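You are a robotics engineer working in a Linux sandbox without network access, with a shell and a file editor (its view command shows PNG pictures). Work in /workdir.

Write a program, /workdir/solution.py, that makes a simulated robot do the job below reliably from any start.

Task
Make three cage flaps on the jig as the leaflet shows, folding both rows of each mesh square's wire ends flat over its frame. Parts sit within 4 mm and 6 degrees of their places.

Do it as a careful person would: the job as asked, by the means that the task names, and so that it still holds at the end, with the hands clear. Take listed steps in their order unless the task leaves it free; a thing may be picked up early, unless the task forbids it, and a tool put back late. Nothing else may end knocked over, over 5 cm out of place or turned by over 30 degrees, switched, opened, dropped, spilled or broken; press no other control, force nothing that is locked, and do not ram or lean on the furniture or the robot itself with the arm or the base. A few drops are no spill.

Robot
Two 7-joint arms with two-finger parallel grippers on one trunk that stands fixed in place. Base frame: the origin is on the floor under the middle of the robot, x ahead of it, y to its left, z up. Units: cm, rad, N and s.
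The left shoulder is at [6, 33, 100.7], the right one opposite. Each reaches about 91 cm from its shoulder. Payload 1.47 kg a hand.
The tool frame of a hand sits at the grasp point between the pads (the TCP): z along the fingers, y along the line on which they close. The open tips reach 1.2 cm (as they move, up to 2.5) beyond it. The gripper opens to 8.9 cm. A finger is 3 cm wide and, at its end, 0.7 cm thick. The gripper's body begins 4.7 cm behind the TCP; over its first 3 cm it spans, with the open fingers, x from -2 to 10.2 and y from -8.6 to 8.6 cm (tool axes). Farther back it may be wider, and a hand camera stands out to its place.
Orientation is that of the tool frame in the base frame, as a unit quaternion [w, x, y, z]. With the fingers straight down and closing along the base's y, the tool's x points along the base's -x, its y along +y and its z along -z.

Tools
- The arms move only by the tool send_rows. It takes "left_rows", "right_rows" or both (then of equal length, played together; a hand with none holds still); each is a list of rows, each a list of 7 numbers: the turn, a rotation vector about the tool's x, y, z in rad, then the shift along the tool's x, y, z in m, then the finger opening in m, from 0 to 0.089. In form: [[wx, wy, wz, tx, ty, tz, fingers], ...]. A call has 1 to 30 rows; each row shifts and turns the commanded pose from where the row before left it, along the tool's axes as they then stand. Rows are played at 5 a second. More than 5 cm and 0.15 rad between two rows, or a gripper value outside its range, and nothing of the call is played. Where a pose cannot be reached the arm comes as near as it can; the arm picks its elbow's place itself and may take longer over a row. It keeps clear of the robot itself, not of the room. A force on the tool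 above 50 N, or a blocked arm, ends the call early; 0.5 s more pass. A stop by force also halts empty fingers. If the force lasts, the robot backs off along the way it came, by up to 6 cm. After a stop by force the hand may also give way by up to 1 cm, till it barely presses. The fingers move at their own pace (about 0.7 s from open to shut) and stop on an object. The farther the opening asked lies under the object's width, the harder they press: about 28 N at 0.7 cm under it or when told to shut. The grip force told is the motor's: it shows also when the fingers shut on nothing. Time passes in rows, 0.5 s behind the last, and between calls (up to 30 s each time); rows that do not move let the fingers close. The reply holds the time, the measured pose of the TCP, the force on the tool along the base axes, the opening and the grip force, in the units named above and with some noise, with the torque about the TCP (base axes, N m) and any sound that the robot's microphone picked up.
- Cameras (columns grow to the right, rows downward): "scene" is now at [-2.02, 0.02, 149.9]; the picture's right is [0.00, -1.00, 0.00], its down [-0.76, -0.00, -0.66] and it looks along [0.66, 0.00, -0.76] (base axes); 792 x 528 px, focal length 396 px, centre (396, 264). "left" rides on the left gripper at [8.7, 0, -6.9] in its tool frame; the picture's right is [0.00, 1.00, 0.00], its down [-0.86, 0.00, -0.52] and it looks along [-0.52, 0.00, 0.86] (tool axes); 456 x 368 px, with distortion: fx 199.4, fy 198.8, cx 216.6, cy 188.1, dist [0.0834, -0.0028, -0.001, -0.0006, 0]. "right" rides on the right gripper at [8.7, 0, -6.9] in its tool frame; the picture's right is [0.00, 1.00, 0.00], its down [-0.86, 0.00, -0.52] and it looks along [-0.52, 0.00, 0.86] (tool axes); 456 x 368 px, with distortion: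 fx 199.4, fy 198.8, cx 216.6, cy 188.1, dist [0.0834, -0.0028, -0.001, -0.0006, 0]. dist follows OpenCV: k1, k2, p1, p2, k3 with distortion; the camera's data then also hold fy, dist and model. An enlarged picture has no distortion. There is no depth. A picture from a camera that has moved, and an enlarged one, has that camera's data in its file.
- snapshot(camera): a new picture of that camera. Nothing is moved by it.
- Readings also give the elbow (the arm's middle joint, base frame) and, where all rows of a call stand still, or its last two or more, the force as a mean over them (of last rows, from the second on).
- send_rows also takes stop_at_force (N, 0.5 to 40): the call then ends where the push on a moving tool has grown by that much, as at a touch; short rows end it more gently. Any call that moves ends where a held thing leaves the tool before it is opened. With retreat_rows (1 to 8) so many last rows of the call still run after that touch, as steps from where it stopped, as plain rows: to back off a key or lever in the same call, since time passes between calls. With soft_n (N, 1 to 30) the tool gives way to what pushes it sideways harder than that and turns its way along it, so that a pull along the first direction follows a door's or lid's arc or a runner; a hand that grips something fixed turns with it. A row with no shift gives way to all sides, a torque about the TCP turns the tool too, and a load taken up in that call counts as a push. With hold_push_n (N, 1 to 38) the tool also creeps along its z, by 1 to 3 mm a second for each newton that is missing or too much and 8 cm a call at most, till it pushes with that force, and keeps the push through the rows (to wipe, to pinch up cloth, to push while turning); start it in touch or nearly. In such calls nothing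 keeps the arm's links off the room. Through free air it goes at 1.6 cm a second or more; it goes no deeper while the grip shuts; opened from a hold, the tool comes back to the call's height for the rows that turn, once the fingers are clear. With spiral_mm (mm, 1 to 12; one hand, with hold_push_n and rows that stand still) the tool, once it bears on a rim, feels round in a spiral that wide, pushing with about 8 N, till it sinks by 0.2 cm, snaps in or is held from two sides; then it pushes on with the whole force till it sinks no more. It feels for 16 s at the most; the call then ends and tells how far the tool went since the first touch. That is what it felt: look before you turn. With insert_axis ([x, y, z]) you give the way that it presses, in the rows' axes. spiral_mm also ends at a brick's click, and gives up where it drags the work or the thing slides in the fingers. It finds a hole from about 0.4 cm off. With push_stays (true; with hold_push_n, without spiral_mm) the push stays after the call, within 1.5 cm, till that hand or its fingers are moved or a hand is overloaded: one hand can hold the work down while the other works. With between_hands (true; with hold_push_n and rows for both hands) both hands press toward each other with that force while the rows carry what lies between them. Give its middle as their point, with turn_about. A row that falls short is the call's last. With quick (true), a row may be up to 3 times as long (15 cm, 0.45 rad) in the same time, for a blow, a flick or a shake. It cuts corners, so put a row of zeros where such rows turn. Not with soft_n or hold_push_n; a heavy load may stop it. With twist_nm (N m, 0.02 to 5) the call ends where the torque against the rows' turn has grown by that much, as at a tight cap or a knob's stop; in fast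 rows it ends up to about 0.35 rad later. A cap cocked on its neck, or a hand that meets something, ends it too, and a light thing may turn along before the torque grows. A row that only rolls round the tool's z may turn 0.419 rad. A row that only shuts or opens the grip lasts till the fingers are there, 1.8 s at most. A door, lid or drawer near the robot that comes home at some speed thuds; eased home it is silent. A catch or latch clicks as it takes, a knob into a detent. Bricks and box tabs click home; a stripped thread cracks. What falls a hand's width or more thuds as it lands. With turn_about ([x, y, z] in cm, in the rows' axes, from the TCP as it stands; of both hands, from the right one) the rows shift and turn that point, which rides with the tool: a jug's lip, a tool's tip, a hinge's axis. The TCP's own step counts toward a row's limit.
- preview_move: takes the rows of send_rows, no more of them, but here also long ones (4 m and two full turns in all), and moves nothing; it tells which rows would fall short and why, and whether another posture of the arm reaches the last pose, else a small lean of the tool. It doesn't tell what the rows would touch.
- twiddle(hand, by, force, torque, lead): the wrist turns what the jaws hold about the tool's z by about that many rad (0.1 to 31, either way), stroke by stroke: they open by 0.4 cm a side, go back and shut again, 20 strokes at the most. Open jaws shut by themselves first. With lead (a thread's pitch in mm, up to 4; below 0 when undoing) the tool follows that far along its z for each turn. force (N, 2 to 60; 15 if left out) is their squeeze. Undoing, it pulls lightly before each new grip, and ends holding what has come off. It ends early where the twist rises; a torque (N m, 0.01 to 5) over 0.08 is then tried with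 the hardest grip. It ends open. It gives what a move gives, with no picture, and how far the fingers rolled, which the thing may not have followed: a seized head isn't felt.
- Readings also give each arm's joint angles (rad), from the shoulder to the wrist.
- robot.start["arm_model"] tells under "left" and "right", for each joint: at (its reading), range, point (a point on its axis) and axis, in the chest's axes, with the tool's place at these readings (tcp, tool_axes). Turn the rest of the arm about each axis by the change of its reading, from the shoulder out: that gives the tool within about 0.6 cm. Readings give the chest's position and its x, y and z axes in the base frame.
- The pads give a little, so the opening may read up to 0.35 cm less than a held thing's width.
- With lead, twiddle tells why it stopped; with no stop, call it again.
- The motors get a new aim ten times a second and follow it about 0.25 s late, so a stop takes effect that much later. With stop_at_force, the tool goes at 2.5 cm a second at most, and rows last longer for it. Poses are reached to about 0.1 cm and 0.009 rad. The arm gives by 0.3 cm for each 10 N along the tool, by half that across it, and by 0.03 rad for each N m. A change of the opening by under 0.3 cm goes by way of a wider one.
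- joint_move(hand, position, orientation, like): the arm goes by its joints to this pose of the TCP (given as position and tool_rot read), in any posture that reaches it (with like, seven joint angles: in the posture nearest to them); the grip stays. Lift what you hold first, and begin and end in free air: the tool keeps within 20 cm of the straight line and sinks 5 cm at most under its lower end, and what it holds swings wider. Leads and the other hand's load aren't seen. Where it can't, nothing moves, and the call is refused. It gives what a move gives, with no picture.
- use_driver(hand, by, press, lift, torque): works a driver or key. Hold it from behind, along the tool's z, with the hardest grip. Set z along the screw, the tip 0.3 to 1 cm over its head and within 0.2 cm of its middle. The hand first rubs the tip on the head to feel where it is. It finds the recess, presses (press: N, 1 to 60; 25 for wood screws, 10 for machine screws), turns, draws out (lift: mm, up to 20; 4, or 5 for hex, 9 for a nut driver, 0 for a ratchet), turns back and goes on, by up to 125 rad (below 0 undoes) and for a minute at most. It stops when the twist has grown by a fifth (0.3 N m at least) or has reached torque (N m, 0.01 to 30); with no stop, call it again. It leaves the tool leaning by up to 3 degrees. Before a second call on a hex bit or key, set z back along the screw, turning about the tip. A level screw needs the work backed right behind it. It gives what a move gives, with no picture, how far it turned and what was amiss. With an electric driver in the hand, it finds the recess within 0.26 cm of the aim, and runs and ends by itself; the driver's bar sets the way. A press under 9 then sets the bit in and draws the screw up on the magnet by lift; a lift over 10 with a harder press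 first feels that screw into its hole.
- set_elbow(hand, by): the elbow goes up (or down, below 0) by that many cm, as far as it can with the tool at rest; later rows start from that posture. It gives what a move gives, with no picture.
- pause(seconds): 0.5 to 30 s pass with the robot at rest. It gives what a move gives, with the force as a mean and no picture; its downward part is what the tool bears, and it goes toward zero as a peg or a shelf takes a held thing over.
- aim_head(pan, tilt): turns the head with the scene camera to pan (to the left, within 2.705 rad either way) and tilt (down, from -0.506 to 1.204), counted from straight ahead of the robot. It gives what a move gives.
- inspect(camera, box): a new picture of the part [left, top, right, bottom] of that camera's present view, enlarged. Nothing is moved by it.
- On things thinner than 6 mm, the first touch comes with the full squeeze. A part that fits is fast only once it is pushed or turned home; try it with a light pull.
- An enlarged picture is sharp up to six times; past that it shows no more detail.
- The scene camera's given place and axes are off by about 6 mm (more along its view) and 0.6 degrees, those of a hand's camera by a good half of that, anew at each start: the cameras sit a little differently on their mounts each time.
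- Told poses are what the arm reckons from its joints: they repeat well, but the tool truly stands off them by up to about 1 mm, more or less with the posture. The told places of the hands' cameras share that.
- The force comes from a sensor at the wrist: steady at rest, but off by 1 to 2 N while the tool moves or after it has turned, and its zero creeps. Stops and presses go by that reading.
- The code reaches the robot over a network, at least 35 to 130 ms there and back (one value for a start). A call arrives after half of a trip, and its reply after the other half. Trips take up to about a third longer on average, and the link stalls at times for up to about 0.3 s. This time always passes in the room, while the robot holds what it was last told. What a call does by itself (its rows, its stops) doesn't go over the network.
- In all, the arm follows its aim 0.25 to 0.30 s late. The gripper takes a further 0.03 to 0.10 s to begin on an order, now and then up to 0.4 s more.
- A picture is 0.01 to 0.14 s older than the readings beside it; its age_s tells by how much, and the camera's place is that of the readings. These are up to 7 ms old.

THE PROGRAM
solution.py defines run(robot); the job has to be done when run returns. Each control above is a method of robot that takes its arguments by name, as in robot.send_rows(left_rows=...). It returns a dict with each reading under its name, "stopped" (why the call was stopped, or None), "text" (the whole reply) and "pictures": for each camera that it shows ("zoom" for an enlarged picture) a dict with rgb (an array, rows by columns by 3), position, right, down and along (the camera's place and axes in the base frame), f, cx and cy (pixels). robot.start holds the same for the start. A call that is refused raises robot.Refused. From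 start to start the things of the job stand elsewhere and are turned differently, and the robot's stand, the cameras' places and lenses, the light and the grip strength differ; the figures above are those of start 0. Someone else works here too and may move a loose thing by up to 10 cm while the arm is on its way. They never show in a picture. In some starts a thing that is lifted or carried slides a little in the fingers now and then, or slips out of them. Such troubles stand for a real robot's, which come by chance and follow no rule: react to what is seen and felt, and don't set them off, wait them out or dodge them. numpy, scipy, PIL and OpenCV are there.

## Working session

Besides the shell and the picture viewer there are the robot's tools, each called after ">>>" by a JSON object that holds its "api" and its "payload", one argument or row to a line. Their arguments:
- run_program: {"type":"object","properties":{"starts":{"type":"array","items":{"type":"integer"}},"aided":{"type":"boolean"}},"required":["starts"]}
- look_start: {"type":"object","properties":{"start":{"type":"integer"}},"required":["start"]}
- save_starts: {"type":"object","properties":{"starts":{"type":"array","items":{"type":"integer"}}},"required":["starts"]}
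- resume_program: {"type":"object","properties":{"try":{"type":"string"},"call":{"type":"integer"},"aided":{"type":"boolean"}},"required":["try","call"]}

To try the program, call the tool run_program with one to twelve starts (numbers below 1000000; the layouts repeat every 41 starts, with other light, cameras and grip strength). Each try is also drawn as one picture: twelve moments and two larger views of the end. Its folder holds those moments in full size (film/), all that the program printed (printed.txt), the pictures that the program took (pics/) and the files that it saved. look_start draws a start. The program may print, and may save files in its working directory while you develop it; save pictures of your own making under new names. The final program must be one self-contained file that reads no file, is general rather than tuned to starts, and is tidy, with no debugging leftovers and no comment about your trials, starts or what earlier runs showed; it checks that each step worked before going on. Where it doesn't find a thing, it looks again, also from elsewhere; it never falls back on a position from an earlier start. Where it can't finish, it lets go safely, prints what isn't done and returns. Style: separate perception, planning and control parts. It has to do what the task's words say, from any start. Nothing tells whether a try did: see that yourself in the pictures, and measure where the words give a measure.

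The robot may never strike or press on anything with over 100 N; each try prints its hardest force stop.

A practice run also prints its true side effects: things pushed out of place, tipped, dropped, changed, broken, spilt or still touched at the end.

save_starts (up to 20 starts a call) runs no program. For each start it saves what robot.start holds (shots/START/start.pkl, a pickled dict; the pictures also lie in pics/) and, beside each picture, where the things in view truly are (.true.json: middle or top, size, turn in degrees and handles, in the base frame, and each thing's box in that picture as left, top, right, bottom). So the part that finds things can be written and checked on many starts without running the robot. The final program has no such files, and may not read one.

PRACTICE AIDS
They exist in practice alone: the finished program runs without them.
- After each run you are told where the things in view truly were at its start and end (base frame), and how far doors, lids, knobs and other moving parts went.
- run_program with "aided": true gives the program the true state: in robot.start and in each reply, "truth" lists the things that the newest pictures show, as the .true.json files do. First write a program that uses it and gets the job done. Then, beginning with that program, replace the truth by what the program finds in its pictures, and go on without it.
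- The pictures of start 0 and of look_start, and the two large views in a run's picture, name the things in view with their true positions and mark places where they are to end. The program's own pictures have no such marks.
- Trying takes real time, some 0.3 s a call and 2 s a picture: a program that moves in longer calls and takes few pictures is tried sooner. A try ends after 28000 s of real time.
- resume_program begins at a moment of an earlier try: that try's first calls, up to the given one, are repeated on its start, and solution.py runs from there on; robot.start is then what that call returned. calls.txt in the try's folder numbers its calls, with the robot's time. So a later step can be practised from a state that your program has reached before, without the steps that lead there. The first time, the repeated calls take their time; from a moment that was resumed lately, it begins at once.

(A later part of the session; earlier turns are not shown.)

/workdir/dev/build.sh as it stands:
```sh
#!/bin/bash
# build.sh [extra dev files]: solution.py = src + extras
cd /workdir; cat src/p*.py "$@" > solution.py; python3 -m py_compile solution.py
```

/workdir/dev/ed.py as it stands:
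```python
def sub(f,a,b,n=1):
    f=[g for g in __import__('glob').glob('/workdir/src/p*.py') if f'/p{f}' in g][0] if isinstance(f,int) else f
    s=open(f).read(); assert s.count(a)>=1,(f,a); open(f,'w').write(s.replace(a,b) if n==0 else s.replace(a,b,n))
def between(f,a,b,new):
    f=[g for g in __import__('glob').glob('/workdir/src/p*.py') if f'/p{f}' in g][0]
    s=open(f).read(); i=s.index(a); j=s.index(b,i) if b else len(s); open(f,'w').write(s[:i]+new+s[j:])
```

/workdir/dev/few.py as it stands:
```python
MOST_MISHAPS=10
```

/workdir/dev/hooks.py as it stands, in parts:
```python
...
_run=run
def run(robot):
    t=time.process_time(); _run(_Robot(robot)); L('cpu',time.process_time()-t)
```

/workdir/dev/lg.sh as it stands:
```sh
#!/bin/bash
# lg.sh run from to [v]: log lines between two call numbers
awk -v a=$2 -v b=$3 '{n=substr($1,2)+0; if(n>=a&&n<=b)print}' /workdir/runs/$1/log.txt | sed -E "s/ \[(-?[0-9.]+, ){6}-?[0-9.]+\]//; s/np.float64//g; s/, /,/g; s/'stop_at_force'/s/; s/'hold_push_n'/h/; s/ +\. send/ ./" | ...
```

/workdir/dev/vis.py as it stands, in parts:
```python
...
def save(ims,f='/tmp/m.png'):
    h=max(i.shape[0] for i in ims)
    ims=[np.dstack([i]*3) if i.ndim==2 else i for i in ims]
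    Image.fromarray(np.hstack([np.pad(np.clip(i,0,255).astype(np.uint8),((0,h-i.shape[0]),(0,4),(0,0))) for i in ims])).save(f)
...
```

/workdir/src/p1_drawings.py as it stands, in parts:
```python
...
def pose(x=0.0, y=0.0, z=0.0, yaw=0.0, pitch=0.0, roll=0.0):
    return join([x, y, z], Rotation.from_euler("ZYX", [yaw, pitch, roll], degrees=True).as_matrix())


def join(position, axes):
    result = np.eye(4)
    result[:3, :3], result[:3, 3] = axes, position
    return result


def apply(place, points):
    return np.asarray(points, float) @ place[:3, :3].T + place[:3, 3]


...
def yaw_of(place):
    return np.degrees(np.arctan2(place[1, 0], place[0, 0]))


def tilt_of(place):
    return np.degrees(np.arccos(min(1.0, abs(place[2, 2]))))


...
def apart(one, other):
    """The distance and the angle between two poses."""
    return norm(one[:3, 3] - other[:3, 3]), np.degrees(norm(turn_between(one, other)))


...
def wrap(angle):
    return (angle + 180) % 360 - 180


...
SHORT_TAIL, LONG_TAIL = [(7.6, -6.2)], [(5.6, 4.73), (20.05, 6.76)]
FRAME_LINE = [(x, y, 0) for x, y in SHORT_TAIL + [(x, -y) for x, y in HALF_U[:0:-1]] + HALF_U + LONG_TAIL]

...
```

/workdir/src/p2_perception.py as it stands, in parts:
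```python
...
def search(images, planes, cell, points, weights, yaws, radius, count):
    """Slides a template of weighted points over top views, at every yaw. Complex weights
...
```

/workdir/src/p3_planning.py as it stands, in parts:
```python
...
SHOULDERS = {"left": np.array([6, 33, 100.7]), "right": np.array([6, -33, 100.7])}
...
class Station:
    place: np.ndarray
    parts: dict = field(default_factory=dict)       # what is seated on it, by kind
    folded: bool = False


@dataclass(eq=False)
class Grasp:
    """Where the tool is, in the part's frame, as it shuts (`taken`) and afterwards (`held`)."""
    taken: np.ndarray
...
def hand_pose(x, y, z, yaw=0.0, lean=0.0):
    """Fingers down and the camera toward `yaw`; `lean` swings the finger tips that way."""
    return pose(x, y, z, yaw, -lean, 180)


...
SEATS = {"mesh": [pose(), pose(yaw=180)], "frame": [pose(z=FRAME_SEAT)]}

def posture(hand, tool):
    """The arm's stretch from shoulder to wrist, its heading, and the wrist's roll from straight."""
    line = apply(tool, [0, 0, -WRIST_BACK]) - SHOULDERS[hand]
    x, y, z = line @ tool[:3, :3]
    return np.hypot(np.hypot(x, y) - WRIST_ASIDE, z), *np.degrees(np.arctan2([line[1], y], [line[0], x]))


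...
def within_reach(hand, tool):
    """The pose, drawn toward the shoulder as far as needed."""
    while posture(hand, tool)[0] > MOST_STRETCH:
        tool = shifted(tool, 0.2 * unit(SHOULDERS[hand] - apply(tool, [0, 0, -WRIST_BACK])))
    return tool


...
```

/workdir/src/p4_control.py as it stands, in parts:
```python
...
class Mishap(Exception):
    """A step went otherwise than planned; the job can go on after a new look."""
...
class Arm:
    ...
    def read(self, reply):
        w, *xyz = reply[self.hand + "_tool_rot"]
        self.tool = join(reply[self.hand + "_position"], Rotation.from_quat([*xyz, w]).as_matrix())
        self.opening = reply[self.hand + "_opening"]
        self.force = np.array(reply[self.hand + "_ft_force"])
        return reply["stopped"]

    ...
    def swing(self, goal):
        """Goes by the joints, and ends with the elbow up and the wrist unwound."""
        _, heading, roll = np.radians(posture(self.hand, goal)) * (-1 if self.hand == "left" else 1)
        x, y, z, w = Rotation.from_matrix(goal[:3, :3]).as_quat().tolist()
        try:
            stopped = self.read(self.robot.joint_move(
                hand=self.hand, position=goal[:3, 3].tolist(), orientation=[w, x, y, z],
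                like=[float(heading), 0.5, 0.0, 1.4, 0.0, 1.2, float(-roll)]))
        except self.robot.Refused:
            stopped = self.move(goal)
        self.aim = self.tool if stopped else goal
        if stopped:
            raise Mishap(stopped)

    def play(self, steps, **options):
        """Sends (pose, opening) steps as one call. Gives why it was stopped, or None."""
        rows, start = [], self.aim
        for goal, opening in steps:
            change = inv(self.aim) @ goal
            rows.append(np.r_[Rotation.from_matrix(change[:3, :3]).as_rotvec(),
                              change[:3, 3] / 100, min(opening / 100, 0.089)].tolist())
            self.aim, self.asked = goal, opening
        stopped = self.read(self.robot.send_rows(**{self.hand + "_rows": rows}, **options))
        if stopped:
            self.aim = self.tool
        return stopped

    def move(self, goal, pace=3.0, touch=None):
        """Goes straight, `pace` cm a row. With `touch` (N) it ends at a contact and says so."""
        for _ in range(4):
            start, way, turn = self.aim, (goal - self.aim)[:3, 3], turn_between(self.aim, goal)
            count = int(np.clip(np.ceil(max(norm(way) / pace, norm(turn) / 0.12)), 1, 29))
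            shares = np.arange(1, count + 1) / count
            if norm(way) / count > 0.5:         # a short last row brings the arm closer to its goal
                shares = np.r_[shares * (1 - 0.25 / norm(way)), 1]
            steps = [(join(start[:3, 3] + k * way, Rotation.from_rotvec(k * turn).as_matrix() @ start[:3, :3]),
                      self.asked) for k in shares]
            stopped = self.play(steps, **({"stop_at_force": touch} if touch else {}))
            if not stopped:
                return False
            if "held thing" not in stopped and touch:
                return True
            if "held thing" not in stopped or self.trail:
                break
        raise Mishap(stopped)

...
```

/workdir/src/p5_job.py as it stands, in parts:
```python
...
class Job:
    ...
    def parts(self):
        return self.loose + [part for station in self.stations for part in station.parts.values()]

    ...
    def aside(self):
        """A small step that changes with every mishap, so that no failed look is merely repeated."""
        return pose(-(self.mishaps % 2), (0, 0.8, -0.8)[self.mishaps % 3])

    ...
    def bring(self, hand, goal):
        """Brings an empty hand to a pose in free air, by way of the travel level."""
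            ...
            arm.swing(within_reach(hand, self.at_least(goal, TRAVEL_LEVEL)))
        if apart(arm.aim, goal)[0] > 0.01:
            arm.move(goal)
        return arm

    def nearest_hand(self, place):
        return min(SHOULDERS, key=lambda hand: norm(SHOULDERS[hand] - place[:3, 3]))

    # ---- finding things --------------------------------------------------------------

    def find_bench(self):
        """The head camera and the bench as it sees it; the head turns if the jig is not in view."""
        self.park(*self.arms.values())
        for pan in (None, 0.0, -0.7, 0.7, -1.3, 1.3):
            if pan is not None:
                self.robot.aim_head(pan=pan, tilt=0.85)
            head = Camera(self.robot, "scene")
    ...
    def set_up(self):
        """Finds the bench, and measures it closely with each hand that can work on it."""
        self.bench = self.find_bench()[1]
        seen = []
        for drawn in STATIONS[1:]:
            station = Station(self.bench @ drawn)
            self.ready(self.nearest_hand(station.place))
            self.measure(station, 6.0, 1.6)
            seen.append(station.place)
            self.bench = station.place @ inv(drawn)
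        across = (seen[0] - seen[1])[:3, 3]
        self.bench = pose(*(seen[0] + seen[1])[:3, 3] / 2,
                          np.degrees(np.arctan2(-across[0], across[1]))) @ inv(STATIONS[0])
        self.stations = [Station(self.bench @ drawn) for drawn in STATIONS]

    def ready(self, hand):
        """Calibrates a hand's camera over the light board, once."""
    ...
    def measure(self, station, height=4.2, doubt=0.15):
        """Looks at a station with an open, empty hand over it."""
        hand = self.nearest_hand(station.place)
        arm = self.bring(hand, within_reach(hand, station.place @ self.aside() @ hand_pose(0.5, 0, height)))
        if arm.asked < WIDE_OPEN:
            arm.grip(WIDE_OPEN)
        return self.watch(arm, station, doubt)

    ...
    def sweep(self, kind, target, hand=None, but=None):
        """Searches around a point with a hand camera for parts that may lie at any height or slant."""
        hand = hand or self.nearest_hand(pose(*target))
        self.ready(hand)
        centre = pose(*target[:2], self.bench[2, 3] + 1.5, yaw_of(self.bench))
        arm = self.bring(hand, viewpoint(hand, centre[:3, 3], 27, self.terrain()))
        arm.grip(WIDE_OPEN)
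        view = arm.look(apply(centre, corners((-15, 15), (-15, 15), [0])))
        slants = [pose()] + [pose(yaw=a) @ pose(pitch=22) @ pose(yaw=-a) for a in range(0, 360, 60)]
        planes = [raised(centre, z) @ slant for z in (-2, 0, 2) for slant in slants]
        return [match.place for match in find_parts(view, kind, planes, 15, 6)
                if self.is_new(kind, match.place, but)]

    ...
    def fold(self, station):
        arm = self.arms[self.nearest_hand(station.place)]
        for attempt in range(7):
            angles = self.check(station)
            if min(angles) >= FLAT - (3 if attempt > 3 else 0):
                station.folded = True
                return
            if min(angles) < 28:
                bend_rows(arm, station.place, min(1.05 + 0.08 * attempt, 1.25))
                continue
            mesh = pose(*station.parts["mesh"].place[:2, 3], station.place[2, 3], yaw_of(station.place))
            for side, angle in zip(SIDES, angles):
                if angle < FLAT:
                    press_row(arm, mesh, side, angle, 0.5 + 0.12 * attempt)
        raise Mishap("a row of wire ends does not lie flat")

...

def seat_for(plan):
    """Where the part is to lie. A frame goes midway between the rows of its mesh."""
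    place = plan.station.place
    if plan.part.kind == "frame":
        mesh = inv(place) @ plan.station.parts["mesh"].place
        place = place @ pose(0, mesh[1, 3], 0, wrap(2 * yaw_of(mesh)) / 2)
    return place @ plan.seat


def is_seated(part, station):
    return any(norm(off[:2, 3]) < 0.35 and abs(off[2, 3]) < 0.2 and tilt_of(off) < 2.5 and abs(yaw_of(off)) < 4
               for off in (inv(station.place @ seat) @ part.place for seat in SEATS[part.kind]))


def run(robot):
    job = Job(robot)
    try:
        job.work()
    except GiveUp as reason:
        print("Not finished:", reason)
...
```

```bash
cd /workdir; cat > dev/sm.py <<'E'
import sys,re,glob,numpy as np
# summary of runs: sm.py 021
for d in sorted(glob.glob(f'/workdir/runs/{sys.argv[1]}*'),key=lambda d:int(d.split('start')[1])):
    t=open(d+'/log.txt').read(); print('==',d.split('/')[-1],t.strip().split('\n')[-1][:22])
    L=[(k,eval(v)) for k,v in re.findall(r'LAID (\w+) (\[.*\])',t)]
    print('  laid',' '.join(f"{k[0]}({v[0]},{v[1]},{(v[3]+90)%180-90:.1f})" for k,v in L if k=='frame'), 'pinches',len(re.findall(r"lined.*'w', 0\.",t)))
    o=[]
    for m in re.finditer(r'CHECK \d+ (\[.*?\]) (\[\[.*\]\])(.*)',t):
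        a=eval(m.group(1)); P=eval(m.group(2)); tr=re.findall(r'row(-?[\d.]+)',m.group(3))
        if max(a)<10: o.append('|'); continue
        f=P[1]; e=max(np.hypot(f[0],f[1]+7.16*np.radians(f[3])),np.hypot(f[0],f[1]))
        o.append(f"{a[0]}/{a[1]}"+(('('+'/'.join(str(round(float(x))) for x in tr)+')' if tr else '')+f'e{e:.2f}' if min(a)>70 else ''))
    print('  fold',' '.join(o))
    for l in t.split('\n'):
        if 'MISHAP' in l or 'REFUSED' in l: print('  ',l[:130])
E
python3 dev/sm.py 021; dev/lg.sh 021_start2 205 232 | cut -c1-120
```

```text
== 021_start0 [286 353] cpu 9.215286
  laid f(-0.08,0.01,0.2) f(-0.07,-0.05,0.1) f(0.01,-0.01,0.3) pinches 1
  fold | 36/63 99/102(97/100)e0.16 | 54/51 99/93(93/100)e0.32 | 57/51 99/96(96/100)e0.30 99/93(93/100)e0.32 96/102(97/100)e0.16
== 021_start2 [326 415] cpu 9.918093
  laid f(-0.04,0.02,-0.5) f(-0.03,-0.07,-0.2) f(-0.09,-0.02,0.3) pinches 1
  fold | 42/54 90/102(90/100)e0.28 | 60/51 72/54 60/51 99/90(91/100)e0.23 | 54/42 102/96(97/100)e0.27 99/90(91/100)e0.22 90/99(100/90)e0.27
   [258 314] REFUSED send_rows  row 1 steps farther than a row can; nothing moved
   [268 326] REFUSED send_rows  row 1 steps farther than a row can; nothing moved
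== 021_start3 [302 372] cpu 9.923409
  laid f(0.02,-0.01,-0.0) f(-0.04,-0.03,0.1) f(-0.02,-0.04,-0.2) pinches 2
  fold | 39/63 96/96(97/97)e0.17 | 51/42 99/90(90/100)e0.20 | 51/48 96/90(92/97)e0.18 102/90(90/100)e0.20 96/96(97/97)e0.17
== 021_start5 [339 417] cpu 10.49436
  laid f(0.01,-0.01,0.2) f(0.01,-0.07,-0.1) f(-0.01,-0.01,-0.1) pinches 2
  fold | 51/60 96/99(97/100)e0.15 | 51/42 57/48 51/42 102/90(90/100)e0.24 | 60/54 102/96(96/100)e0.25 99/90(90/100)e0.23 96/99(100/97)e0.14
   [270 318] REFUSED send_rows  row 1 steps farther than a row can; nothing moved
   [280 330] REFUSED send_rows  row 1 steps farther than a row can; nothing moved
== 021_start6 [281 365] cpu 10.23820
  laid f(-0.08,0.08,-0.2) f(-0.07,0.02,0.3) f(-0.1,0.07,0.5) pinches 0
  fold | 57/51 96/99(97/99)e0.25 | 51/63 90/99(90/99)e0.13 | 60/60 96/93(95/99)e0.31 90/99(90/99)e0.13 96/99(97/99)e0.25
== 021_start8 [287 360] cpu 10.03919
  laid f(-0.06,-0.07,-0.6) f(-0.05,-0.05,-0.2) f(-0.11,0.01,-0.2) pinches 0
  fold | 54/57 96/102(97/100)e0.25 | 45/51 90/96(91/97)e0.16 | 51/48 96/90(91/98)e0.24 90/96(91/97)e0.17 96/99(97/100)e0.24
[205 244] . r 14  [64.64,-12.42,82.25] F [-0.1,-0.1,-0.1] o 6.88 10.9 
[207 245]  watch 49 [65.01,-12.51,78.21,0.24,0.22,0.14]
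[207 245]  spot 49 True [64.98,-12.43,80.83,0.09,0.21,0.45] inhand [0.35,0.0,-1.42,0.09,-0.14,-0.01] square[65.0,-12.5,7
[208 246] . r 2  [64.65,-12.52,81.66] F [0.2,0.2,-0.2] o 6.88 10.6 
[210 247]  watch 50 [65.03,-12.49,78.21,0.25,0.27,0.11]
[210 247]  spot 50 True [65.0,-12.5,80.24,0.56,0.18,-0.1] inhand [0.37,0.01,-1.42,0.11,-0.16,0.02] square[65.0,-12.5,78.
[211 248] . r 2  [64.64,-12.51,81.66] F [0.1,0.2,-0.2] o 7.62 0.2 
[212 250] . r 4  [64.69,-12.49,83.91] F [0.1,0.0,-0.2] o 7.62 0.0 
[213 251] . r 2  [64.7,-12.48,83.92] F [0.2,0.0,0.0] o 8.9 0.0 
[215 252]  watch 51 [65.02,-12.48,78.23,0.25,0.24,0.16]
[215 252]  spot 51 True [64.93,-12.5,78.53,0.51,0.08,0.41] inhand  square[65.0,-12.5,78.4]180.0,0 frame[64.84,-12.48,78.
[215 252] LAID frame [-0.09,-0.02,0.3,0.26,-0.15,0.25]
[216 254] . r 2  [65.57,-12.54,82.42] F [0.1,0.1,-0.1] o 8.9 0.0 
[218 255]  watch 52 [65.05,-12.48,78.24,0.23,0.19,0.13]
[218 255] CHECK 52 [3,3] [[0.03,0.01,0.01,0.09,-0.16,0.02],[-0.11,-0.01,0.3,0.27,-0.07,0.2]] square[65.0,-12.5,78.4]180.
[219 256] . r 2  [65.1,-12.54,82.05] F [0.1,0.0,0.2] o 8.06 0.0 
[220 257] . r 2  [65.1,-12.51,80.97] F [-0.1,0.1,0.1] o 8.06 0.1 
[221 259] . r 5  [65.2,-12.39,81.41] F [-0.7,0.7,5.6] o 5.57 2.9 
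[222 260] . r 2  [65.07,-12.57,82.13] F [-0.2,0.0,0.0] o 5.44 0.1 stopped in row 2 (right hand): the held thing left the
[223 261] . r 1  [65.08,-12.43,82.36] F [0.0,0.2,0.1] o 5.44 0.1 
[224 262] . r 2  [65.53,-12.43,82.44] F [0.0,0.4,-0.2] o 5.44 0.1 
[225 263] . r 2  [65.53,-12.42,82.46] F [-0.1,0.0,0.1] o 8.83 0.1 
[227 264]  watch 53 [65.03,-12.49,78.22,0.22,0.21,0.12]
[227 264] CHECK 53 [42,54] [[-0.01,-0.1,0.01,0.06,-0.16,-0.01],[-0.14,-0.15,0.3,0.59,-0.1,0.19]] square[65.0,-12.6,78.4]
[228 266] . r 2  [64.98,-9.51,82.56] F [-0.1,0.1,0.0] o 8.83 0.1 
[229 267] . r 2  [65.01,-9.56,82.6] F [-0.1,0.0,0.2] o 0.0 20.3 
[230 268] . r 2  [65.04,-9.54,82.03] F [-0.1,0.2,0.1] o 0.0 20.5 
[231 273] . r 20  [64.95,-9.69,82.57] F [-0.1,0.1,-0.1] o 0.0 20.2 
[232 274] . r 3  [65.03,-15.46,82.55] F [-0.2,0.4,0.0] o 0.0 20.3 
```

```bash
cd /workdir; dev/lg.sh 021_start2 252 270 | cut -c1-150; for s in 0 3 6 8; do grep CHECK runs/021_start$s/log.txt | head -9 | python3 -c "
import sys,re
o=[]
for l in sys.stdin:
    P=eval(re.search(r'(\[\[.*\]\])',l).group(1)); o.append('m%5.2f,%5.2f,%4.1f f%5.2f,%5.2f,%4.1f'%(P[0][0],P[0][1],P[0][3],P[1][0],P[1][1],P[1][3]))
for i in (0,3,6): print(' | '.join(o[i:i+3]))"; done; python3 - <<'E'
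from PIL import Image
im=Image.open('/workdir/runs/002_start4/pics/007_zoom.png'); print(im.size); im.crop((130,200,660,460)).resize((1855,910),Image.BICUBIC).save('/tmp/m.png')
E
```

```text
[252 306] . r 3  [65.56,-0.02,82.41] F [0.0,0.3,0.2] o 8.9 0.1 
[254 307]  watch 56 [65.04,0.02,78.21,0.18,0.25,0.16]
[254 307] CHECK 56 [60,51] [[0.03,0.08,0.02,-0.1,-0.21,0.05],[-0.03,0.17,0.33,-0.54,-0.12,0.19]] square[65.0,0.1,78.4]180.0,0 frame[64.94,0.25,78.5]-1
[255 312] . l 20  [59.42,8.07,88.57] F [0.1,-0.2,-0.6] o 5.5 0.0 
[256 313] . l 2  [59.43,8.08,88.53] F [0.2,-0.1,-0.5] o 0.0 22.0 
[257 314] . l 2  [59.46,8.03,87.82] F [-0.1,-0.2,-0.2] o 0.0 21.8 
[258 314] REFUSED send_rows  row 1 steps farther than a row can; nothing moved
[259 315] . r 3  [65.58,-0.04,86.25] F [0.1,0.2,0.1] o 8.9 0.1 
[260 318]    . join r 0  [32.0,-33.03,117.78] F [-0.2,0.3,0.2] o 8.9 0.1 
[261 319] . l 2  [58.89,5.9,88.47] F [0.0,-0.2,-0.1] o 0.0 22.3 
[262 321] . l 2  [58.94,5.89,88.46] F [0.0,-0.4,-0.2] o 8.9 0.1 
[264 322]  watch 57 [64.92,0.02,78.26,-0.0,-0.09,0.14]
[264 322] CHECK 57 [72,54] [[0.04,0.08,0.01,-0.14,-0.34,-0.66],[0.02,0.13,0.26,-0.68,0.1,-0.03]] square[65.0,0.1,78.4]180.0,0 frame[64.94,0.25,78.5]-1
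[265 323] . l 2  [59.33,7.97,88.59] F [0.0,-0.2,0.0] o 8.9 0.0 
[266 325] . l 2  [59.35,7.98,88.6] F [0.3,-0.2,-0.2] o 0.0 19.4 
[267 326] . l 2  [59.31,8.0,87.74] F [0.2,-0.4,0.0] o 0.0 20.2 
[268 326] REFUSED send_rows  row 1 steps farther than a row can; nothing moved
[269 327] . l 3  [59.35,7.96,92.25] F [0.0,-0.3,-0.2] o 0.0 20.3 
[270 328]    . join l 0  [65.38,-0.8,86.18] F [0.2,-0.2,-0.5] o 0.0 20.4 
m-0.01, 0.01, 0.3 f-0.00,-0.01, 0.3 | m 0.00,-0.10,-0.0 f 0.01,-0.14, 0.1 | m-0.06,-0.11,-0.0 f-0.07,-0.14, 0.2
m 0.00,-0.05, 0.4 f-0.10, 0.02, 0.3 | m-0.03, 0.08, 0.0 f-0.17, 0.14,-0.2 | m-0.08, 0.09,-0.0 f-0.22, 0.16, 0.6
m 0.01,-0.07, 0.0 f-0.08,-0.04, 0.1 | m-0.02, 0.09, 0.0 f-0.13, 0.10,-0.3 | m-0.08, 0.07,-0.1 f-0.22, 0.14, 0.5
m 0.03,-0.01, 0.1 f-0.03,-0.04,-0.2 | m 0.02,-0.10,-0.0 f-0.02,-0.16, 0.2 | m-0.02,-0.10, 0.1 f-0.08,-0.15, 0.5
m-0.04,-0.03, 0.1 f 0.01,-0.00, 0.1 | m-0.08, 0.09,-0.0 f-0.06, 0.15,-0.4 | m-0.08, 0.08,-0.1 f-0.11, 0.15, 0.1
m-0.03,-0.00, 0.2 f-0.04,-0.03, 0.1 | m 0.02, 0.06, 0.1 f 0.02,-0.00, 0.1 | m-0.10, 0.09, 0.0 f-0.16, 0.06, 0.3
m 0.05, 0.03, 0.2 f-0.10, 0.07, 0.5 | m 0.04, 0.08, 0.0 f-0.12, 0.04, 0.3 | m-0.04,-0.07,-0.9 f-0.23,-0.08,-0.2
m-0.06, 0.01,-0.1 f-0.09, 0.08,-0.2 | m-0.03, 0.04, 0.0 f-0.02,-0.02, 0.3 | m-0.09,-0.11,-0.0 f-0.05,-0.12, 0.7
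m-0.00, 0.00, 0.3 f-0.08, 0.01, 0.4 | m-0.04, 0.00,-0.0 f-0.12, 0.03, 0.2 | m-0.05, 0.07, 0.2 f-0.19, 0.13, 0.9
m-0.04, 0.01,-0.1 f-0.12, 0.02,-0.2 | m-0.01, 0.00, 0.3 f-0.08,-0.06, 0.1 | m-0.12,-0.06,-0.5 f-0.21,-0.10,-0.2
m 0.00,-0.04,-0.3 f-0.07,-0.06,-0.6 | m 0.03,-0.06, 0.3 f-0.05,-0.04,-0.4 | m-0.12,-0.10,-0.2 f-0.13,-0.02,-0.6
m 0.04,-0.02,-0.1 f-0.06,-0.05,-0.2 | m 0.08, 0.01,-0.3 f-0.03, 0.02,-0.3 | m-0.10, 0.08, 0.0 f-0.22, 0.09, 0.1
(792, 528)
```

View /tmp/m.png

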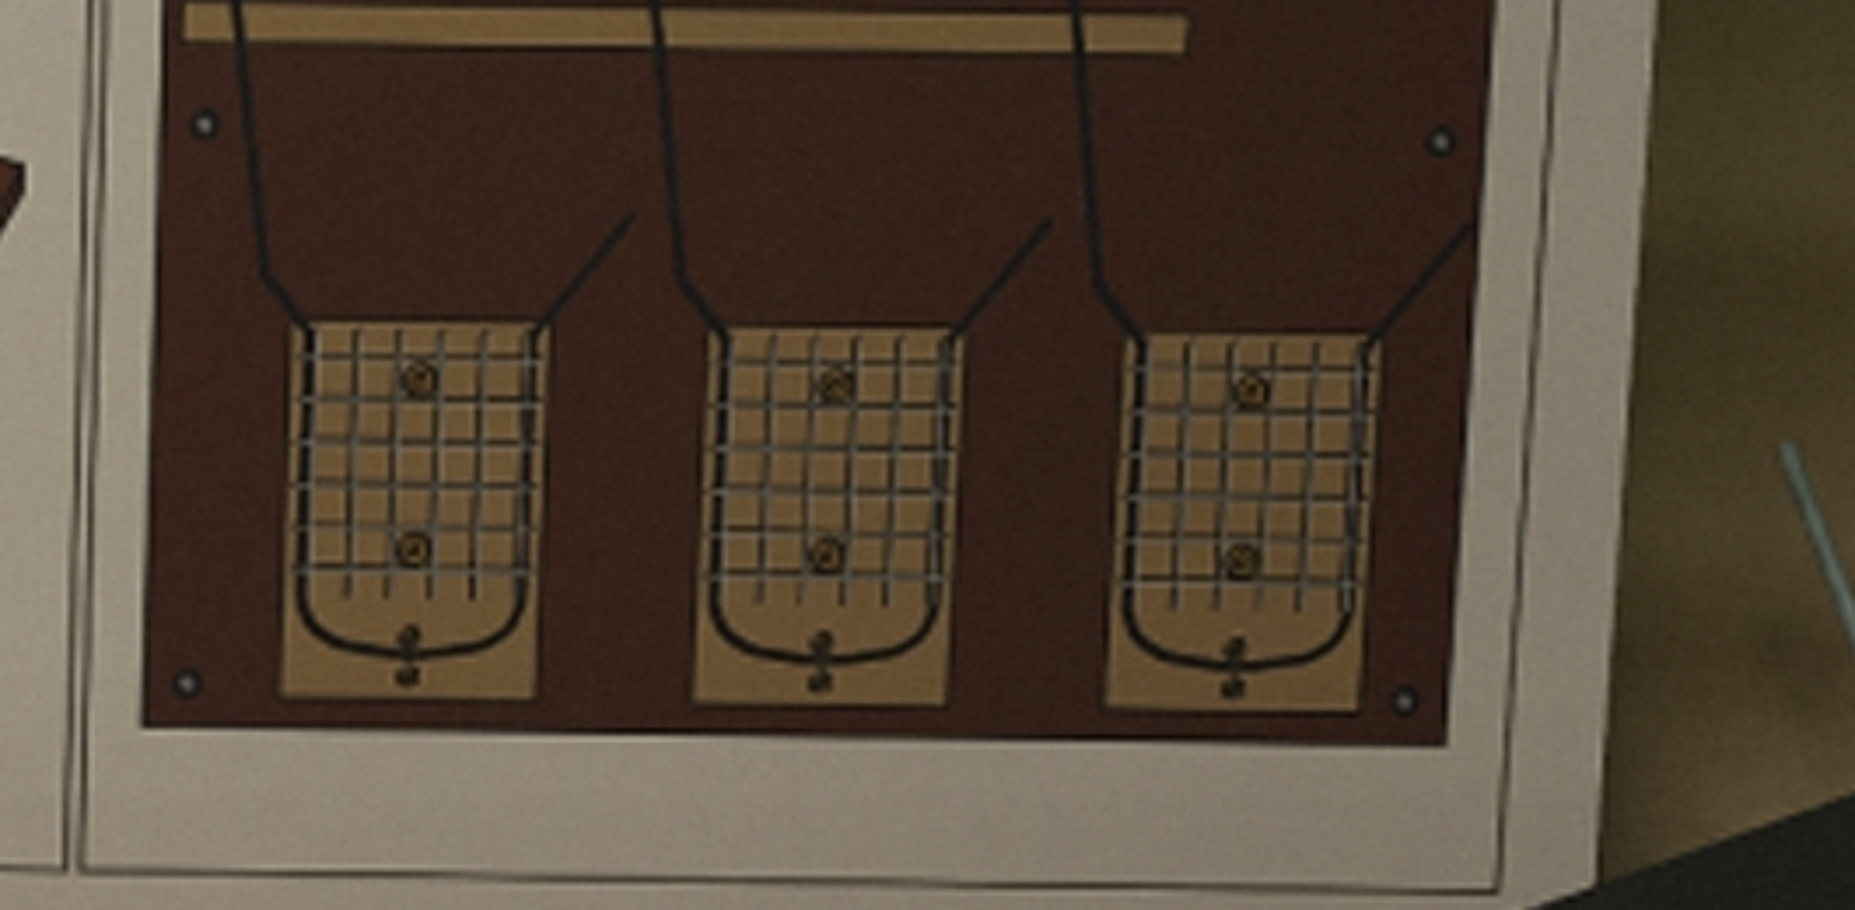

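```bash
cd /workdir; python3 - <<'E'
exec(open('/workdir/dev/ed.py').read())
sub(3,'''    folded: bool = False

''','''    folded: bool = False

    def __post_init__(self):
        self.hand = nearest_hand(self.place[:3, 3])     # the hand that checks and folds here

''')
sub(3,'''def posture(hand, tool):''','''def nearest_hand(point):
    return min(SHOULDERS, key=lambda hand: norm(SHOULDERS[hand] - point))


def posture(hand, tool):''')
between(5,'    def nearest_hand','    # ---- finding things','')
sub(5,'self.ready(self.nearest_hand(station.place))\n            ','')
sub(5,'''        hand = self.nearest_hand(station.place)
        arm = self.bring(hand, within_reach(hand, station.place @ self.aside() @ hand_pose(0.5, 0, height)))
''','''        self.ready(station.hand)
        over = station.place @ self.aside() @ hand_pose(0.5, 0, height)
        arm = self.bring(station.hand, within_reach(station.hand, over))
''')
sub(5,'self.nearest_hand(pose(*target))','nearest_hand(target)')
sub(5,'self.arms[self.nearest_hand(station.place)]','self.arms[station.hand]')
between(5,'def seat_for','def run(','''def seat_for(plan):
    """Where the part is to be laid. A frame goes midway between the rows of its mesh, and a
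    little far, since it creeps back as it drops and as the rows are pressed."""
    place = plan.station.place
    if plan.part.kind == "frame":
        mesh = inv(place) @ plan.station.parts["mesh"].place
        place = place @ pose(0.12, mesh[1, 3], 0, wrap(2 * yaw_of(mesh)) / 2)
    return place @ plan.seat


def is_seated(part, station):
    """Whether the part lies flat on the station, with its origin and its middle in their places."""
    points = np.array([(0, 0, 0), FRAME_MIDDLE if part.kind == "frame" else (0, 0, 0)])
    return any(norm((apply(off, points) - points)[:, :2], axis=1).max() < 0.36
               and abs(off[2, 3]) < 0.2 and tilt_of(off) < 2.5 and abs(yaw_of(off)) < 4
               for off in (inv(station.place @ seat) @ part.place for seat in SEATS[part.kind]))


''')
sub(1,'''FRAME_LINE = [(x, y, 0)''','''FRAME_MIDDLE = (7.16, 0.28, 0)
FRAME_LINE = [(x, y, 0)''')
sub(4,'''            if not stopped:
                return False
''','''            if not stopped and apart(self.tool, goal)[0] > 2.5:
                raise Mishap("the arm falls short of its goal")
            if not stopped:
                return False
''')
sub(4,'rows, start = [], self.aim\n        for goal, opening in steps:\n            change = inv(self.aim) @ goal','rows, start = [], self.aim\n        for goal, opening in steps:\n            change, start = inv(start) @ goal, goal')
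sub(4,'''            self.aim, self.asked = goal, opening
''','')
sub(4,'''        if stopped:
            self.aim = self.tool
        return stopped
''','''        self.aim, self.asked = self.tool if stopped else goal, opening
        return stopped
''')
E
bash dev/build.sh dev/hooks.py dev/few.py; grep -h -A12 'ends where\|fall' runs/0*/printed.txt | grep -i 'short\|reach' | head -5 | cut -c1-400
```

```text
{'stopped': None, 'text': 'left hand would fall short: row 1 (row 1: joint 1 at its end (1 is at the shoulder); short by 2.9 cm and 0.0 rad; no clear posture reaches the last pose from here; it does with the tool turned by [0.367, -0.367, 0.0] rad about the base axes)', 'left hand would fall short': 'row 1 (row 1: joint 1 at its end (1 is at the shoulder); short by 2.9 cm and 0.0 rad; no clear pos
{'stopped': None, 'text': 'every row is in reach', 'every row is in reach': '', 'truth': [{'name': 'pronged mesh square', 'centre': [58.6, 30.9, 75.4], 'size': [7.3, 8.0, 0.5], 'yaw': -64.0, 'tilt': 0, 'foot_top_z': [75.2, 75.7]}, {'name': 'bent flap frame', 'centre': [79.1, 37.3, 77.3], 'size': [13.2, 26.0, 0.3], 'yaw': -90.0, 'tilt': 0, 'foot_top_z': [77.2, 77.4]}, {'name': 'pronged mesh square'
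```

>>> {"api": "run_program", "payload": {
  "starts": [9,10,11,12,13,14,15,16]
}}

```text
start 9: the program ran to its end; ended at 364 s after 299 calls; force stops 0; side effects: none; picture: runs/022_start9/film.png
truly, at the start (base frame, cm): pronged mesh square middle [55.7, 26.7, 75.4], turned 156.0 degrees; bent flap frame middle [79.1, 27.3, 77.3], turned -90.0 degrees; pronged mesh square middle [72.3, 17.8, 75.4], turned 38.0 degrees; bent flap frame middle [79.1, -35.7, 77.3], turned -90.0 degrees; pronged mesh square middle [63.2, -45.0, 75.4], turned 65.0 degrees; bent flap frame middle [79.1, -47.4, 77.3], turned -90.0 degrees
truly, at the end (base frame, cm): pronged mesh square middle [64.9, 2.6, 78.4], turned -90.0 degrees; bent flap frame middle [72.0, 3.0, 78.5], turned -90.0 degrees; pronged mesh square middle [64.9, -10.1, 78.4], turned 90.0 degrees; bent flap frame middle [72.1, -9.9, 78.5], turned -90.0 degrees; pronged mesh square middle [65.0, -22.6, 78.4], turned 89.0 degrees; bent flap frame middle [72.0, -22.3, 78.5], turned -90.0 degrees
truly, parts that move: row of wire ends turns from -30 (shut) to 105 (open) degrees: 0 at the start, 0 to 0 on the way, 0 at the end; row of wire ends turns from -30 (shut) to 105 (open) degrees: -0 at the start, -0 to -0 on the way, -0 at the end; row of wire ends turns from -30 (shut) to 105 (open) degrees: 0 at the start, 0 to 0 on the way, 0 at the end; row of wire ends turns from -30 (shut) to 105 (open) degrees: -0 at the start, -0 to -0 on the way, 0 at the end; row of wire ends turns from -30 (shut) to 105 (open) degrees: 0 at the start, 0 to 0 on the way, 0 at the end; row of wire ends turns from -30 (shut) to 105 (open) degrees: 0 at the start, 0 to 0 on the way, 0 at the end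; row of wire ends turns from -30 (shut) to 105 (open) degrees: 0 at the start, 0 to 0 on the way, 0 at the end; row of wire ends turns from -30 (shut) to 105 (open) degrees: 0 at the start, 0 to 0 on the way, 0 at the end
Trying again: the mesh is no longer where it was
The middle flap: done
The left flap: done
The right flap: done

start 10: the program ran to its end; ended at 352 s after 292 calls; force stops 0; side effects: none; picture: runs/022_start10/film.png
truly, at the start (base frame, cm): pronged mesh square middle [58.0, 29.3, 75.4], turned -112.0 degrees; bent flap frame middle [79.1, 37.3, 77.3], turned -90.0 degrees; pronged mesh square middle [70.0, 27.0, 75.4], turned -90.0 degrees; bent flap frame middle [79.1, -25.7, 77.3], turned -90.0 degrees; pronged mesh square middle [56.3, -27.0, 75.4], turned -38.0 degrees; bent flap frame middle [79.1, -37.4, 77.3], turned -90.0 degrees; flap jig middle [68.5, 0.7, 77.1], turned -90.0 degrees
truly, at the end (base frame, cm): pronged mesh square middle [65.0, -0.1, 78.4], turned -90.0 degrees; bent flap frame middle [72.0, 13.0, 78.5], turned -89.0 degrees; pronged mesh square middle [64.9, 12.6, 78.4], turned -90.0 degrees; bent flap frame middle [71.9, -12.3, 78.5], turned -90.0 degrees; pronged mesh square middle [65.0, -12.6, 78.4], turned -90.0 degrees; bent flap frame middle [72.1, 0.3, 78.5], turned -89.0 degrees
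truly, parts that move: row of wire ends turns from -30 (shut) to 105 (open) degrees: 0 at the start, 0 to 0 on the way, 0 at the end; row of wire ends turns from -30 (shut) to 105 (open) degrees: -0 at the start, -0 to -0 on the way, 0 at the end; row of wire ends turns from -30 (shut) to 105 (open) degrees: -0 at the start, -0 to -0 on the way, -0 at the end; row of wire ends turns from -30 (shut) to 105 (open) degrees: 0 at the start, 0 to 0 on the way, -0 at the end; row of wire ends turns from -30 (shut) to 105 (open) degrees: 0 at the start, 0 to 0 on the way, 0 at the end; row of wire ends turns from -30 (shut) to 105 (open) degrees: -0 at the start, -0 to -0 on the way, -0 at the end; row of wire ends turns from -30 (shut) to 105 (open) degrees: 0 at the start, 0 to 0.2 on the way, 0.2 at the end; row of wire ends turns from -30 (shut) to 105 (open) degrees: -0 at the start, -0 to -0 on the way, -0 at the end
The middle flap: done
The left flap: done
The right flap: done

start 11: the program ran to its end; ended at 141 s after 111 calls; force stops 0; side effects: pressed on room door with the arm or base; picture: runs/022_start11/film.png
truly, at the start (base frame, cm): pronged mesh square middle [72.0, -7.5, 75.4], turned -19.0 degrees; bent flap frame middle [89.3, -22.5, 77.3], turned -135.0 degrees; pronged mesh square middle [75.7, -23.3, 75.4], turned -135.0 degrees; bent flap frame middle [44.8, -67.0, 77.3], turned -135.0 degrees; pronged mesh square middle [25.8, -52.4, 75.4], turned 46.0 degrees; bent flap frame middle [36.5, -75.3, 77.3], turned -135.0 degrees; flap jig middle [56.0, -40.8, 77.1], turned -135.0 degrees; cage flap job board middle [62.6, -48.4, 75.6], turned -135.0 degrees
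truly, at the end (base frame, cm): pronged mesh square middle [72.0, -7.5, 75.4], turned -19.0 degrees; bent flap frame middle [89.3, -22.5, 77.3], turned -135.0 degrees; pronged mesh square middle [53.0, -39.0, 78.4], turned -135.0 degrees; bent flap frame middle [44.8, -67.0, 77.3], turned -135.0 degrees; pronged mesh square middle [25.8, -52.4, 75.4], turned 46.0 degrees; bent flap frame middle [36.5, -75.3, 77.3], turned -135.0 degrees
truly, parts that move: row of wire ends turns from -30 (shut) to 105 (open) degrees: 0 at the start, 0 to 0 on the way, 0 at the end; row of wire ends turns from -30 (shut) to 105 (open) degrees: -0 at the start, -0 to -0 on the way, 0 at the end; row of wire ends turns from -30 (shut) to 105 (open) degrees: 0 at the start, 0 to 0 on the way, 0 at the end; row of wire ends turns from -30 (shut) to 105 (open) degrees: -0 at the start, -0 to -0 on the way, -0 at the end; row of wire ends turns from -30 (shut) to 105 (open) degrees: -0 at the start, -0 to -0 on the way, -0 at the end; row of wire ends turns from -30 (shut) to 105 (open) degrees: 0 at the start, 0 to 0 on the way, 0 at the end; row of wire ends turns from -30 (shut) to 105 (open) degrees: -0 at the start, -0 to -0 on the way, -0 at the end; row of wire ends turns from -30 (shut) to 105 (open) degrees: 0 at the start, 0 to 0 on the way, 0 at the end
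Trying again: stopped (right hand): the arm was blocked (forearm on something outside); the commanded pose is now the measured one
Trying again: stopped (right hand): the arm was blocked (forearm on something outside); the commanded pose is now the measured one
Trying again: stopped (right hand): the arm was blocked (forearm on something outside); the commanded pose is now the measured one
Trying again: stopped (right hand): the arm was blocked (forearm on something outside); the commanded pose is now the measured one
Trying again: stopped (right hand): the arm was blocked (forearm on something outside); the commanded pose is now the measured one
Trying again: stopped (right hand): the arm was blocked (forearm on something outside); the commanded pose is now the measured one
Trying again: stopped (right hand): the arm was blocked (forearm on something outside); the commanded pose is now the measured one
Trying again: stopped (right hand): the arm was blocked (forearm on something outside); the commanded pose is now the measured one
Trying again: stopped (right hand): the arm was blocked (forearm on something outside); the commanded pose is now the measured one
Trying again: stopped (right hand): the arm was blocked (forearm on something outside); the commanded pose is now the measured one
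Not finished: too many steps failed
The middle flap: frame not laid, rows not folded
The left flap: mesh not laid, frame not laid, rows not folded
The right flap: mesh not laid, frame not laid, rows not folded

start 12: the program ran to its end; ended at 366 s after 289 calls; force stops 0; side effects: none; picture: runs/022_start12/film.png
truly, at the start (base frame, cm): pronged mesh square middle [59.3, 40.0, 75.4], turned -173.0 degrees; bent flap frame middle [79.1, 42.3, 77.3], turned -90.0 degrees; pronged mesh square middle [70.0, 32.0, 75.4], turned -90.0 degrees; bent flap frame middle [79.1, -20.7, 77.3], turned -90.0 degrees; pronged mesh square middle [62.5, -25.4, 75.4], turned -124.0 degrees; bent flap frame middle [79.1, -32.4, 77.3], turned -90.0 degrees; flap jig middle [68.5, 5.7, 77.1], turned -90.0 degrees
truly, at the end (base frame, cm): pronged mesh square middle [64.9, 5.1, 78.4], turned 90.0 degrees; bent flap frame middle [72.0, 17.9, 78.5], turned -90.0 degrees; pronged mesh square middle [64.9, 17.6, 78.4], turned -90.0 degrees; bent flap frame middle [72.1, 5.4, 78.5], turned -90.0 degrees; pronged mesh square middle [65.0, -7.6, 78.4], turned -90.0 degrees; bent flap frame middle [72.1, -7.3, 78.5], turned -90.0 degrees
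truly, parts that move: row of wire ends turns from -30 (shut) to 105 (open) degrees: -0 at the start, -0 to -0 on the way, 0 at the end; row of wire ends turns from -30 (shut) to 105 (open) degrees: -0 at the start, -0 to -0 on the way, -0 at the end; row of wire ends turns from -30 (shut) to 105 (open) degrees: 0 at the start, 0 to 0 on the way, 0 at the end; row of wire ends turns from -30 (shut) to 105 (open) degrees: -0 at the start, -0 to -0 on the way, -0 at the end; row of wire ends turns from -30 (shut) to 105 (open) degrees: 0 at the start, 0 to 0 on the way, 0 at the end; row of wire ends turns from -30 (shut) to 105 (open) degrees: -0 at the start, -0 to -0 on the way, 0 at the end; row of wire ends turns from -30 (shut) to 105 (open) degrees: 0 at the start, 0 to 0 on the way, 0 at the end; row of wire ends turns from -30 (shut) to 105 (open) degrees: 0 at the start, 0 to 0 on the way, 0 at the end
The middle flap: done
The left flap: done
The right flap: done

start 13: the program ran to its end; ended at 349 s after 297 calls; force stops 0; side effects: none; picture: runs/022_start13/film.png
truly, at the start (base frame, cm): pronged mesh square middle [59.0, 27.0, 75.4], turned -90.0 degrees; bent flap frame middle [79.1, 37.3, 77.3], turned -90.0 degrees; pronged mesh square middle [62.3, 36.3, 75.4], turned 179.0 degrees; bent flap frame middle [79.1, -25.7, 77.3], turned -90.0 degrees; pronged mesh square middle [61.5, -33.4, 75.4], turned 13.0 degrees; bent flap frame middle [79.1, -37.4, 77.3], turned -90.0 degrees; row of wire ends middle [59.0, 23.4, 76.1], turned to 0.0 degrees (shut -30.0, open 105.0); row of wire ends middle [59.0, 30.6, 76.1], turned to -0.0 degrees (shut -30.0, open 105.0); flap jig middle [68.5, 0.7, 77.1], turned -90.0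 degrees
truly, at the end (base frame, cm): pronged mesh square middle [64.9, 12.6, 78.4], turned -90.0 degrees; bent flap frame middle [72.0, 13.0, 78.5], turned -89.0 degrees; pronged mesh square middle [64.9, 0.1, 78.4], turned 90.0 degrees; bent flap frame middle [72.0, -12.3, 78.5], turned -90.0 degrees; pronged mesh square middle [64.9, -12.6, 78.4], turned 90.0 degrees; bent flap frame middle [72.0, 0.4, 78.5], turned -89.0 degrees
truly, parts that move: row of wire ends turns from -30 (shut) to 105 (open) degrees: 0 at the start, 0 to 0 on the way, 0 at the end; row of wire ends turns from -30 (shut) to 105 (open) degrees: -0 at the start, -0 to -0 on the way, 0 at the end; row of wire ends turns from -30 (shut) to 105 (open) degrees: -0 at the start, -0 to -0 on the way, -0 at the end; row of wire ends turns from -30 (shut) to 105 (open) degrees: 0 at the start, 0 to 0 on the way, 0 at the end; row of wire ends turns from -30 (shut) to 105 (open) degrees: -0 at the start, -0 to -0 on the way, 0 at the end; row of wire ends turns from -30 (shut) to 105 (open) degrees: 0 at the start, 0 to 0 on the way, -0 at the end; row of wire ends turns from -30 (shut) to 105 (open) degrees: 0 at the start, 0 to 0 on the way, 0 at the end; row of wire ends turns from -30 (shut) to 105 (open) degrees: -0 at the start, -0 to -0 on the way, -0 at the end
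The middle flap: done
The left flap: done
The right flap: done

start 14: the program ran to its end; ended at 348 s after 292 calls; force stops 0; side effects: none; picture: runs/022_start14/film.png
truly, at the start (base frame, cm): pronged mesh square middle [56.2, 32.9, 75.4], turned -133.0 degrees; bent flap frame middle [79.1, 37.3, 77.3], turned -90.0 degrees; pronged mesh square middle [70.0, 27.0, 75.4], turned -90.0 degrees; bent flap frame middle [79.1, -25.7, 77.3], turned -90.0 degrees; pronged mesh square middle [60.5, -36.2, 75.4], turned -171.0 degrees; bent flap frame middle [79.1, -37.4, 77.3], turned -90.0 degrees; flap jig middle [68.5, 0.7, 77.1], turned -90.0 degrees
truly, at the end (base frame, cm): pronged mesh square middle [65.0, -0.1, 78.4], turned -90.0 degrees; bent flap frame middle [72.0, 12.9, 78.5], turned -90.0 degrees; pronged mesh square middle [64.9, 12.6, 78.4], turned -90.0 degrees; bent flap frame middle [72.1, 0.2, 78.5], turned -90.0 degrees; pronged mesh square middle [64.9, -12.5, 78.4], turned -90.0 degrees; bent flap frame middle [72.1, -12.3, 78.5], turned -91.0 degrees
truly, parts that move: row of wire ends turns from -30 (shut) to 105 (open) degrees: -0 at the start, -0 to 1.1 on the way, -0 at the end; row of wire ends turns from -30 (shut) to 105 (open) degrees: 0 at the start, 0 to 0 on the way, 0 at the end; row of wire ends turns from -30 (shut) to 105 (open) degrees: -0 at the start, -0 to -0 on the way, -0 at the end; row of wire ends turns from -30 (shut) to 105 (open) degrees: 0 at the start, 0 to 0 on the way, -0 at the end; row of wire ends turns from -30 (shut) to 105 (open) degrees: -0 at the start, -0 to -0 on the way, 0 at the end; row of wire ends turns from -30 (shut) to 105 (open) degrees: 0 at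 the start, 0 to 0 on the way, -0 at the end; row of wire ends turns from -30 (shut) to 105 (open) degrees: -0 at the start, -0 to -0 on the way, 0 at the end; row of wire ends turns from -30 (shut) to 105 (open) degrees: -0 at the start, -0 to -0 on the way, -0 at the end
The middle flap: done
The left flap: done
The right flap: done

start 15: the program ran to its end; ended at 342 s after 285 calls; force stops 0; side effects: none; picture: runs/022_start15/film.png
truly, at the start (base frame, cm): pronged mesh square middle [80.6, 28.0, 75.4], turned 8.0 degrees; bent flap frame middle [79.1, 37.3, 77.3], turned -90.0 degrees; pronged mesh square middle [61.4, 38.0, 75.4], turned 88.0 degrees; bent flap frame middle [79.1, -25.7, 77.3], turned -90.0 degrees; pronged mesh square middle [54.3, -26.6, 75.4], turned 19.0 degrees; bent flap frame middle [79.1, -37.4, 77.3], turned -90.0 degrees
truly, at the end (base frame, cm): pronged mesh square middle [64.9, 0.1, 78.4], turned 90.0 degrees; bent flap frame middle [72.1, 13.0, 78.5], turned -90.0 degrees; pronged mesh square middle [64.9, 12.6, 78.4], turned 90.0 degrees; bent flap frame middle [72.0, -12.3, 78.5], turned -90.0 degrees; pronged mesh square middle [64.9, -12.6, 78.4], turned 90.0 degrees; bent flap frame middle [72.0, 0.5, 78.5], turned -89.0 degrees
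truly, parts that move: row of wire ends turns from -30 (shut) to 105 (open) degrees: -0 at the start, -0 to -0 on the way, -0 at the end; row of wire ends turns from -30 (shut) to 105 (open) degrees: 0 at the start, 0 to 0 on the way, 0 at the end; row of wire ends turns from -30 (shut) to 105 (open) degrees: 0 at the start, 0 to 0 on the way, 0 at the end; row of wire ends turns from -30 (shut) to 105 (open) degrees: -0 at the start, -0 to -0 on the way, -0 at the end; row of wire ends turns from -30 (shut) to 105 (open) degrees: 0 at the start, 0 to 0 on the way, 0 at the end; row of wire ends turns from -30 (shut) to 105 (open) degrees: -0 at the start, -0 to -0 on the way, -0 at the end; row of wire ends turns from -30 (shut) to 105 (open) degrees: 0 at the start, 0 to 0 on the way, 0 at the end; row of wire ends turns from -30 (shut) to 105 (open) degrees: -0 at the start, -0 to -0 on the way, -0 at the end
The middle flap: done
The left flap: done
The right flap: done

start 16: the program ran to its end; ended at 386 s after 295 calls; force stops 0; side effects: none; picture: runs/022_start16/film.png
truly, at the start (base frame, cm): pronged mesh square middle [62.8, 27.8, 75.4], turned 171.0 degrees; bent flap frame middle [79.1, 27.3, 77.3], turned -90.0 degrees; pronged mesh square middle [78.3, 19.2, 75.4], turned -5.0 degrees; bent flap frame middle [79.1, -35.7, 77.3], turned -90.0 degrees; pronged mesh square middle [55.8, -46.2, 75.4], turned 78.0 degrees; bent flap frame middle [79.1, -47.4, 77.3], turned -90.0 degrees; flap jig middle [68.5, -9.2, 77.1], turned -90.0 degrees
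truly, at the end (base frame, cm): pronged mesh square middle [64.9, -10.1, 78.4], turned 90.0 degrees; bent flap frame middle [72.0, 2.8, 78.5], turned -90.0 degrees; pronged mesh square middle [64.9, 2.6, 78.4], turned -90.0 degrees; bent flap frame middle [72.0, -22.2, 78.5], turned -90.0 degrees; pronged mesh square middle [64.9, -22.5, 78.4], turned 90.0 degrees; bent flap frame middle [72.0, -9.8, 78.5], turned -90.0 degrees
truly, parts that move: row of wire ends turns from -30 (shut) to 105 (open) degrees: 0 at the start, 0 to 0 on the way, -0 at the end; row of wire ends turns from -30 (shut) to 105 (open) degrees: -0 at the start, -0 to -0 on the way, -0 at the end; row of wire ends turns from -30 (shut) to 105 (open) degrees: -0 at the start, -0 to -0 on the way, -0 at the end; row of wire ends turns from -30 (shut) to 105 (open) degrees: -0 at the start, -0 to -0 on the way, -0 at the end; row of wire ends turns from -30 (shut) to 105 (open) degrees: -0 at the start, -0 to -0 on the way, -0 at the end; row of wire ends turns from -30 (shut) to 105 (open) degrees: -0 at the start, -0 to -0 on the way, -0 at the end; row of wire ends turns from -30 (shut) to 105 (open) degrees: -0 at the start, -0 to -0 on the way, -0 at the end; row of wire ends turns from -30 (shut) to 105 (open) degrees: -0 at the start, -0 to -0 on the way, -0 at the end
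The middle flap: done
The left flap: done
The right flap: done
```

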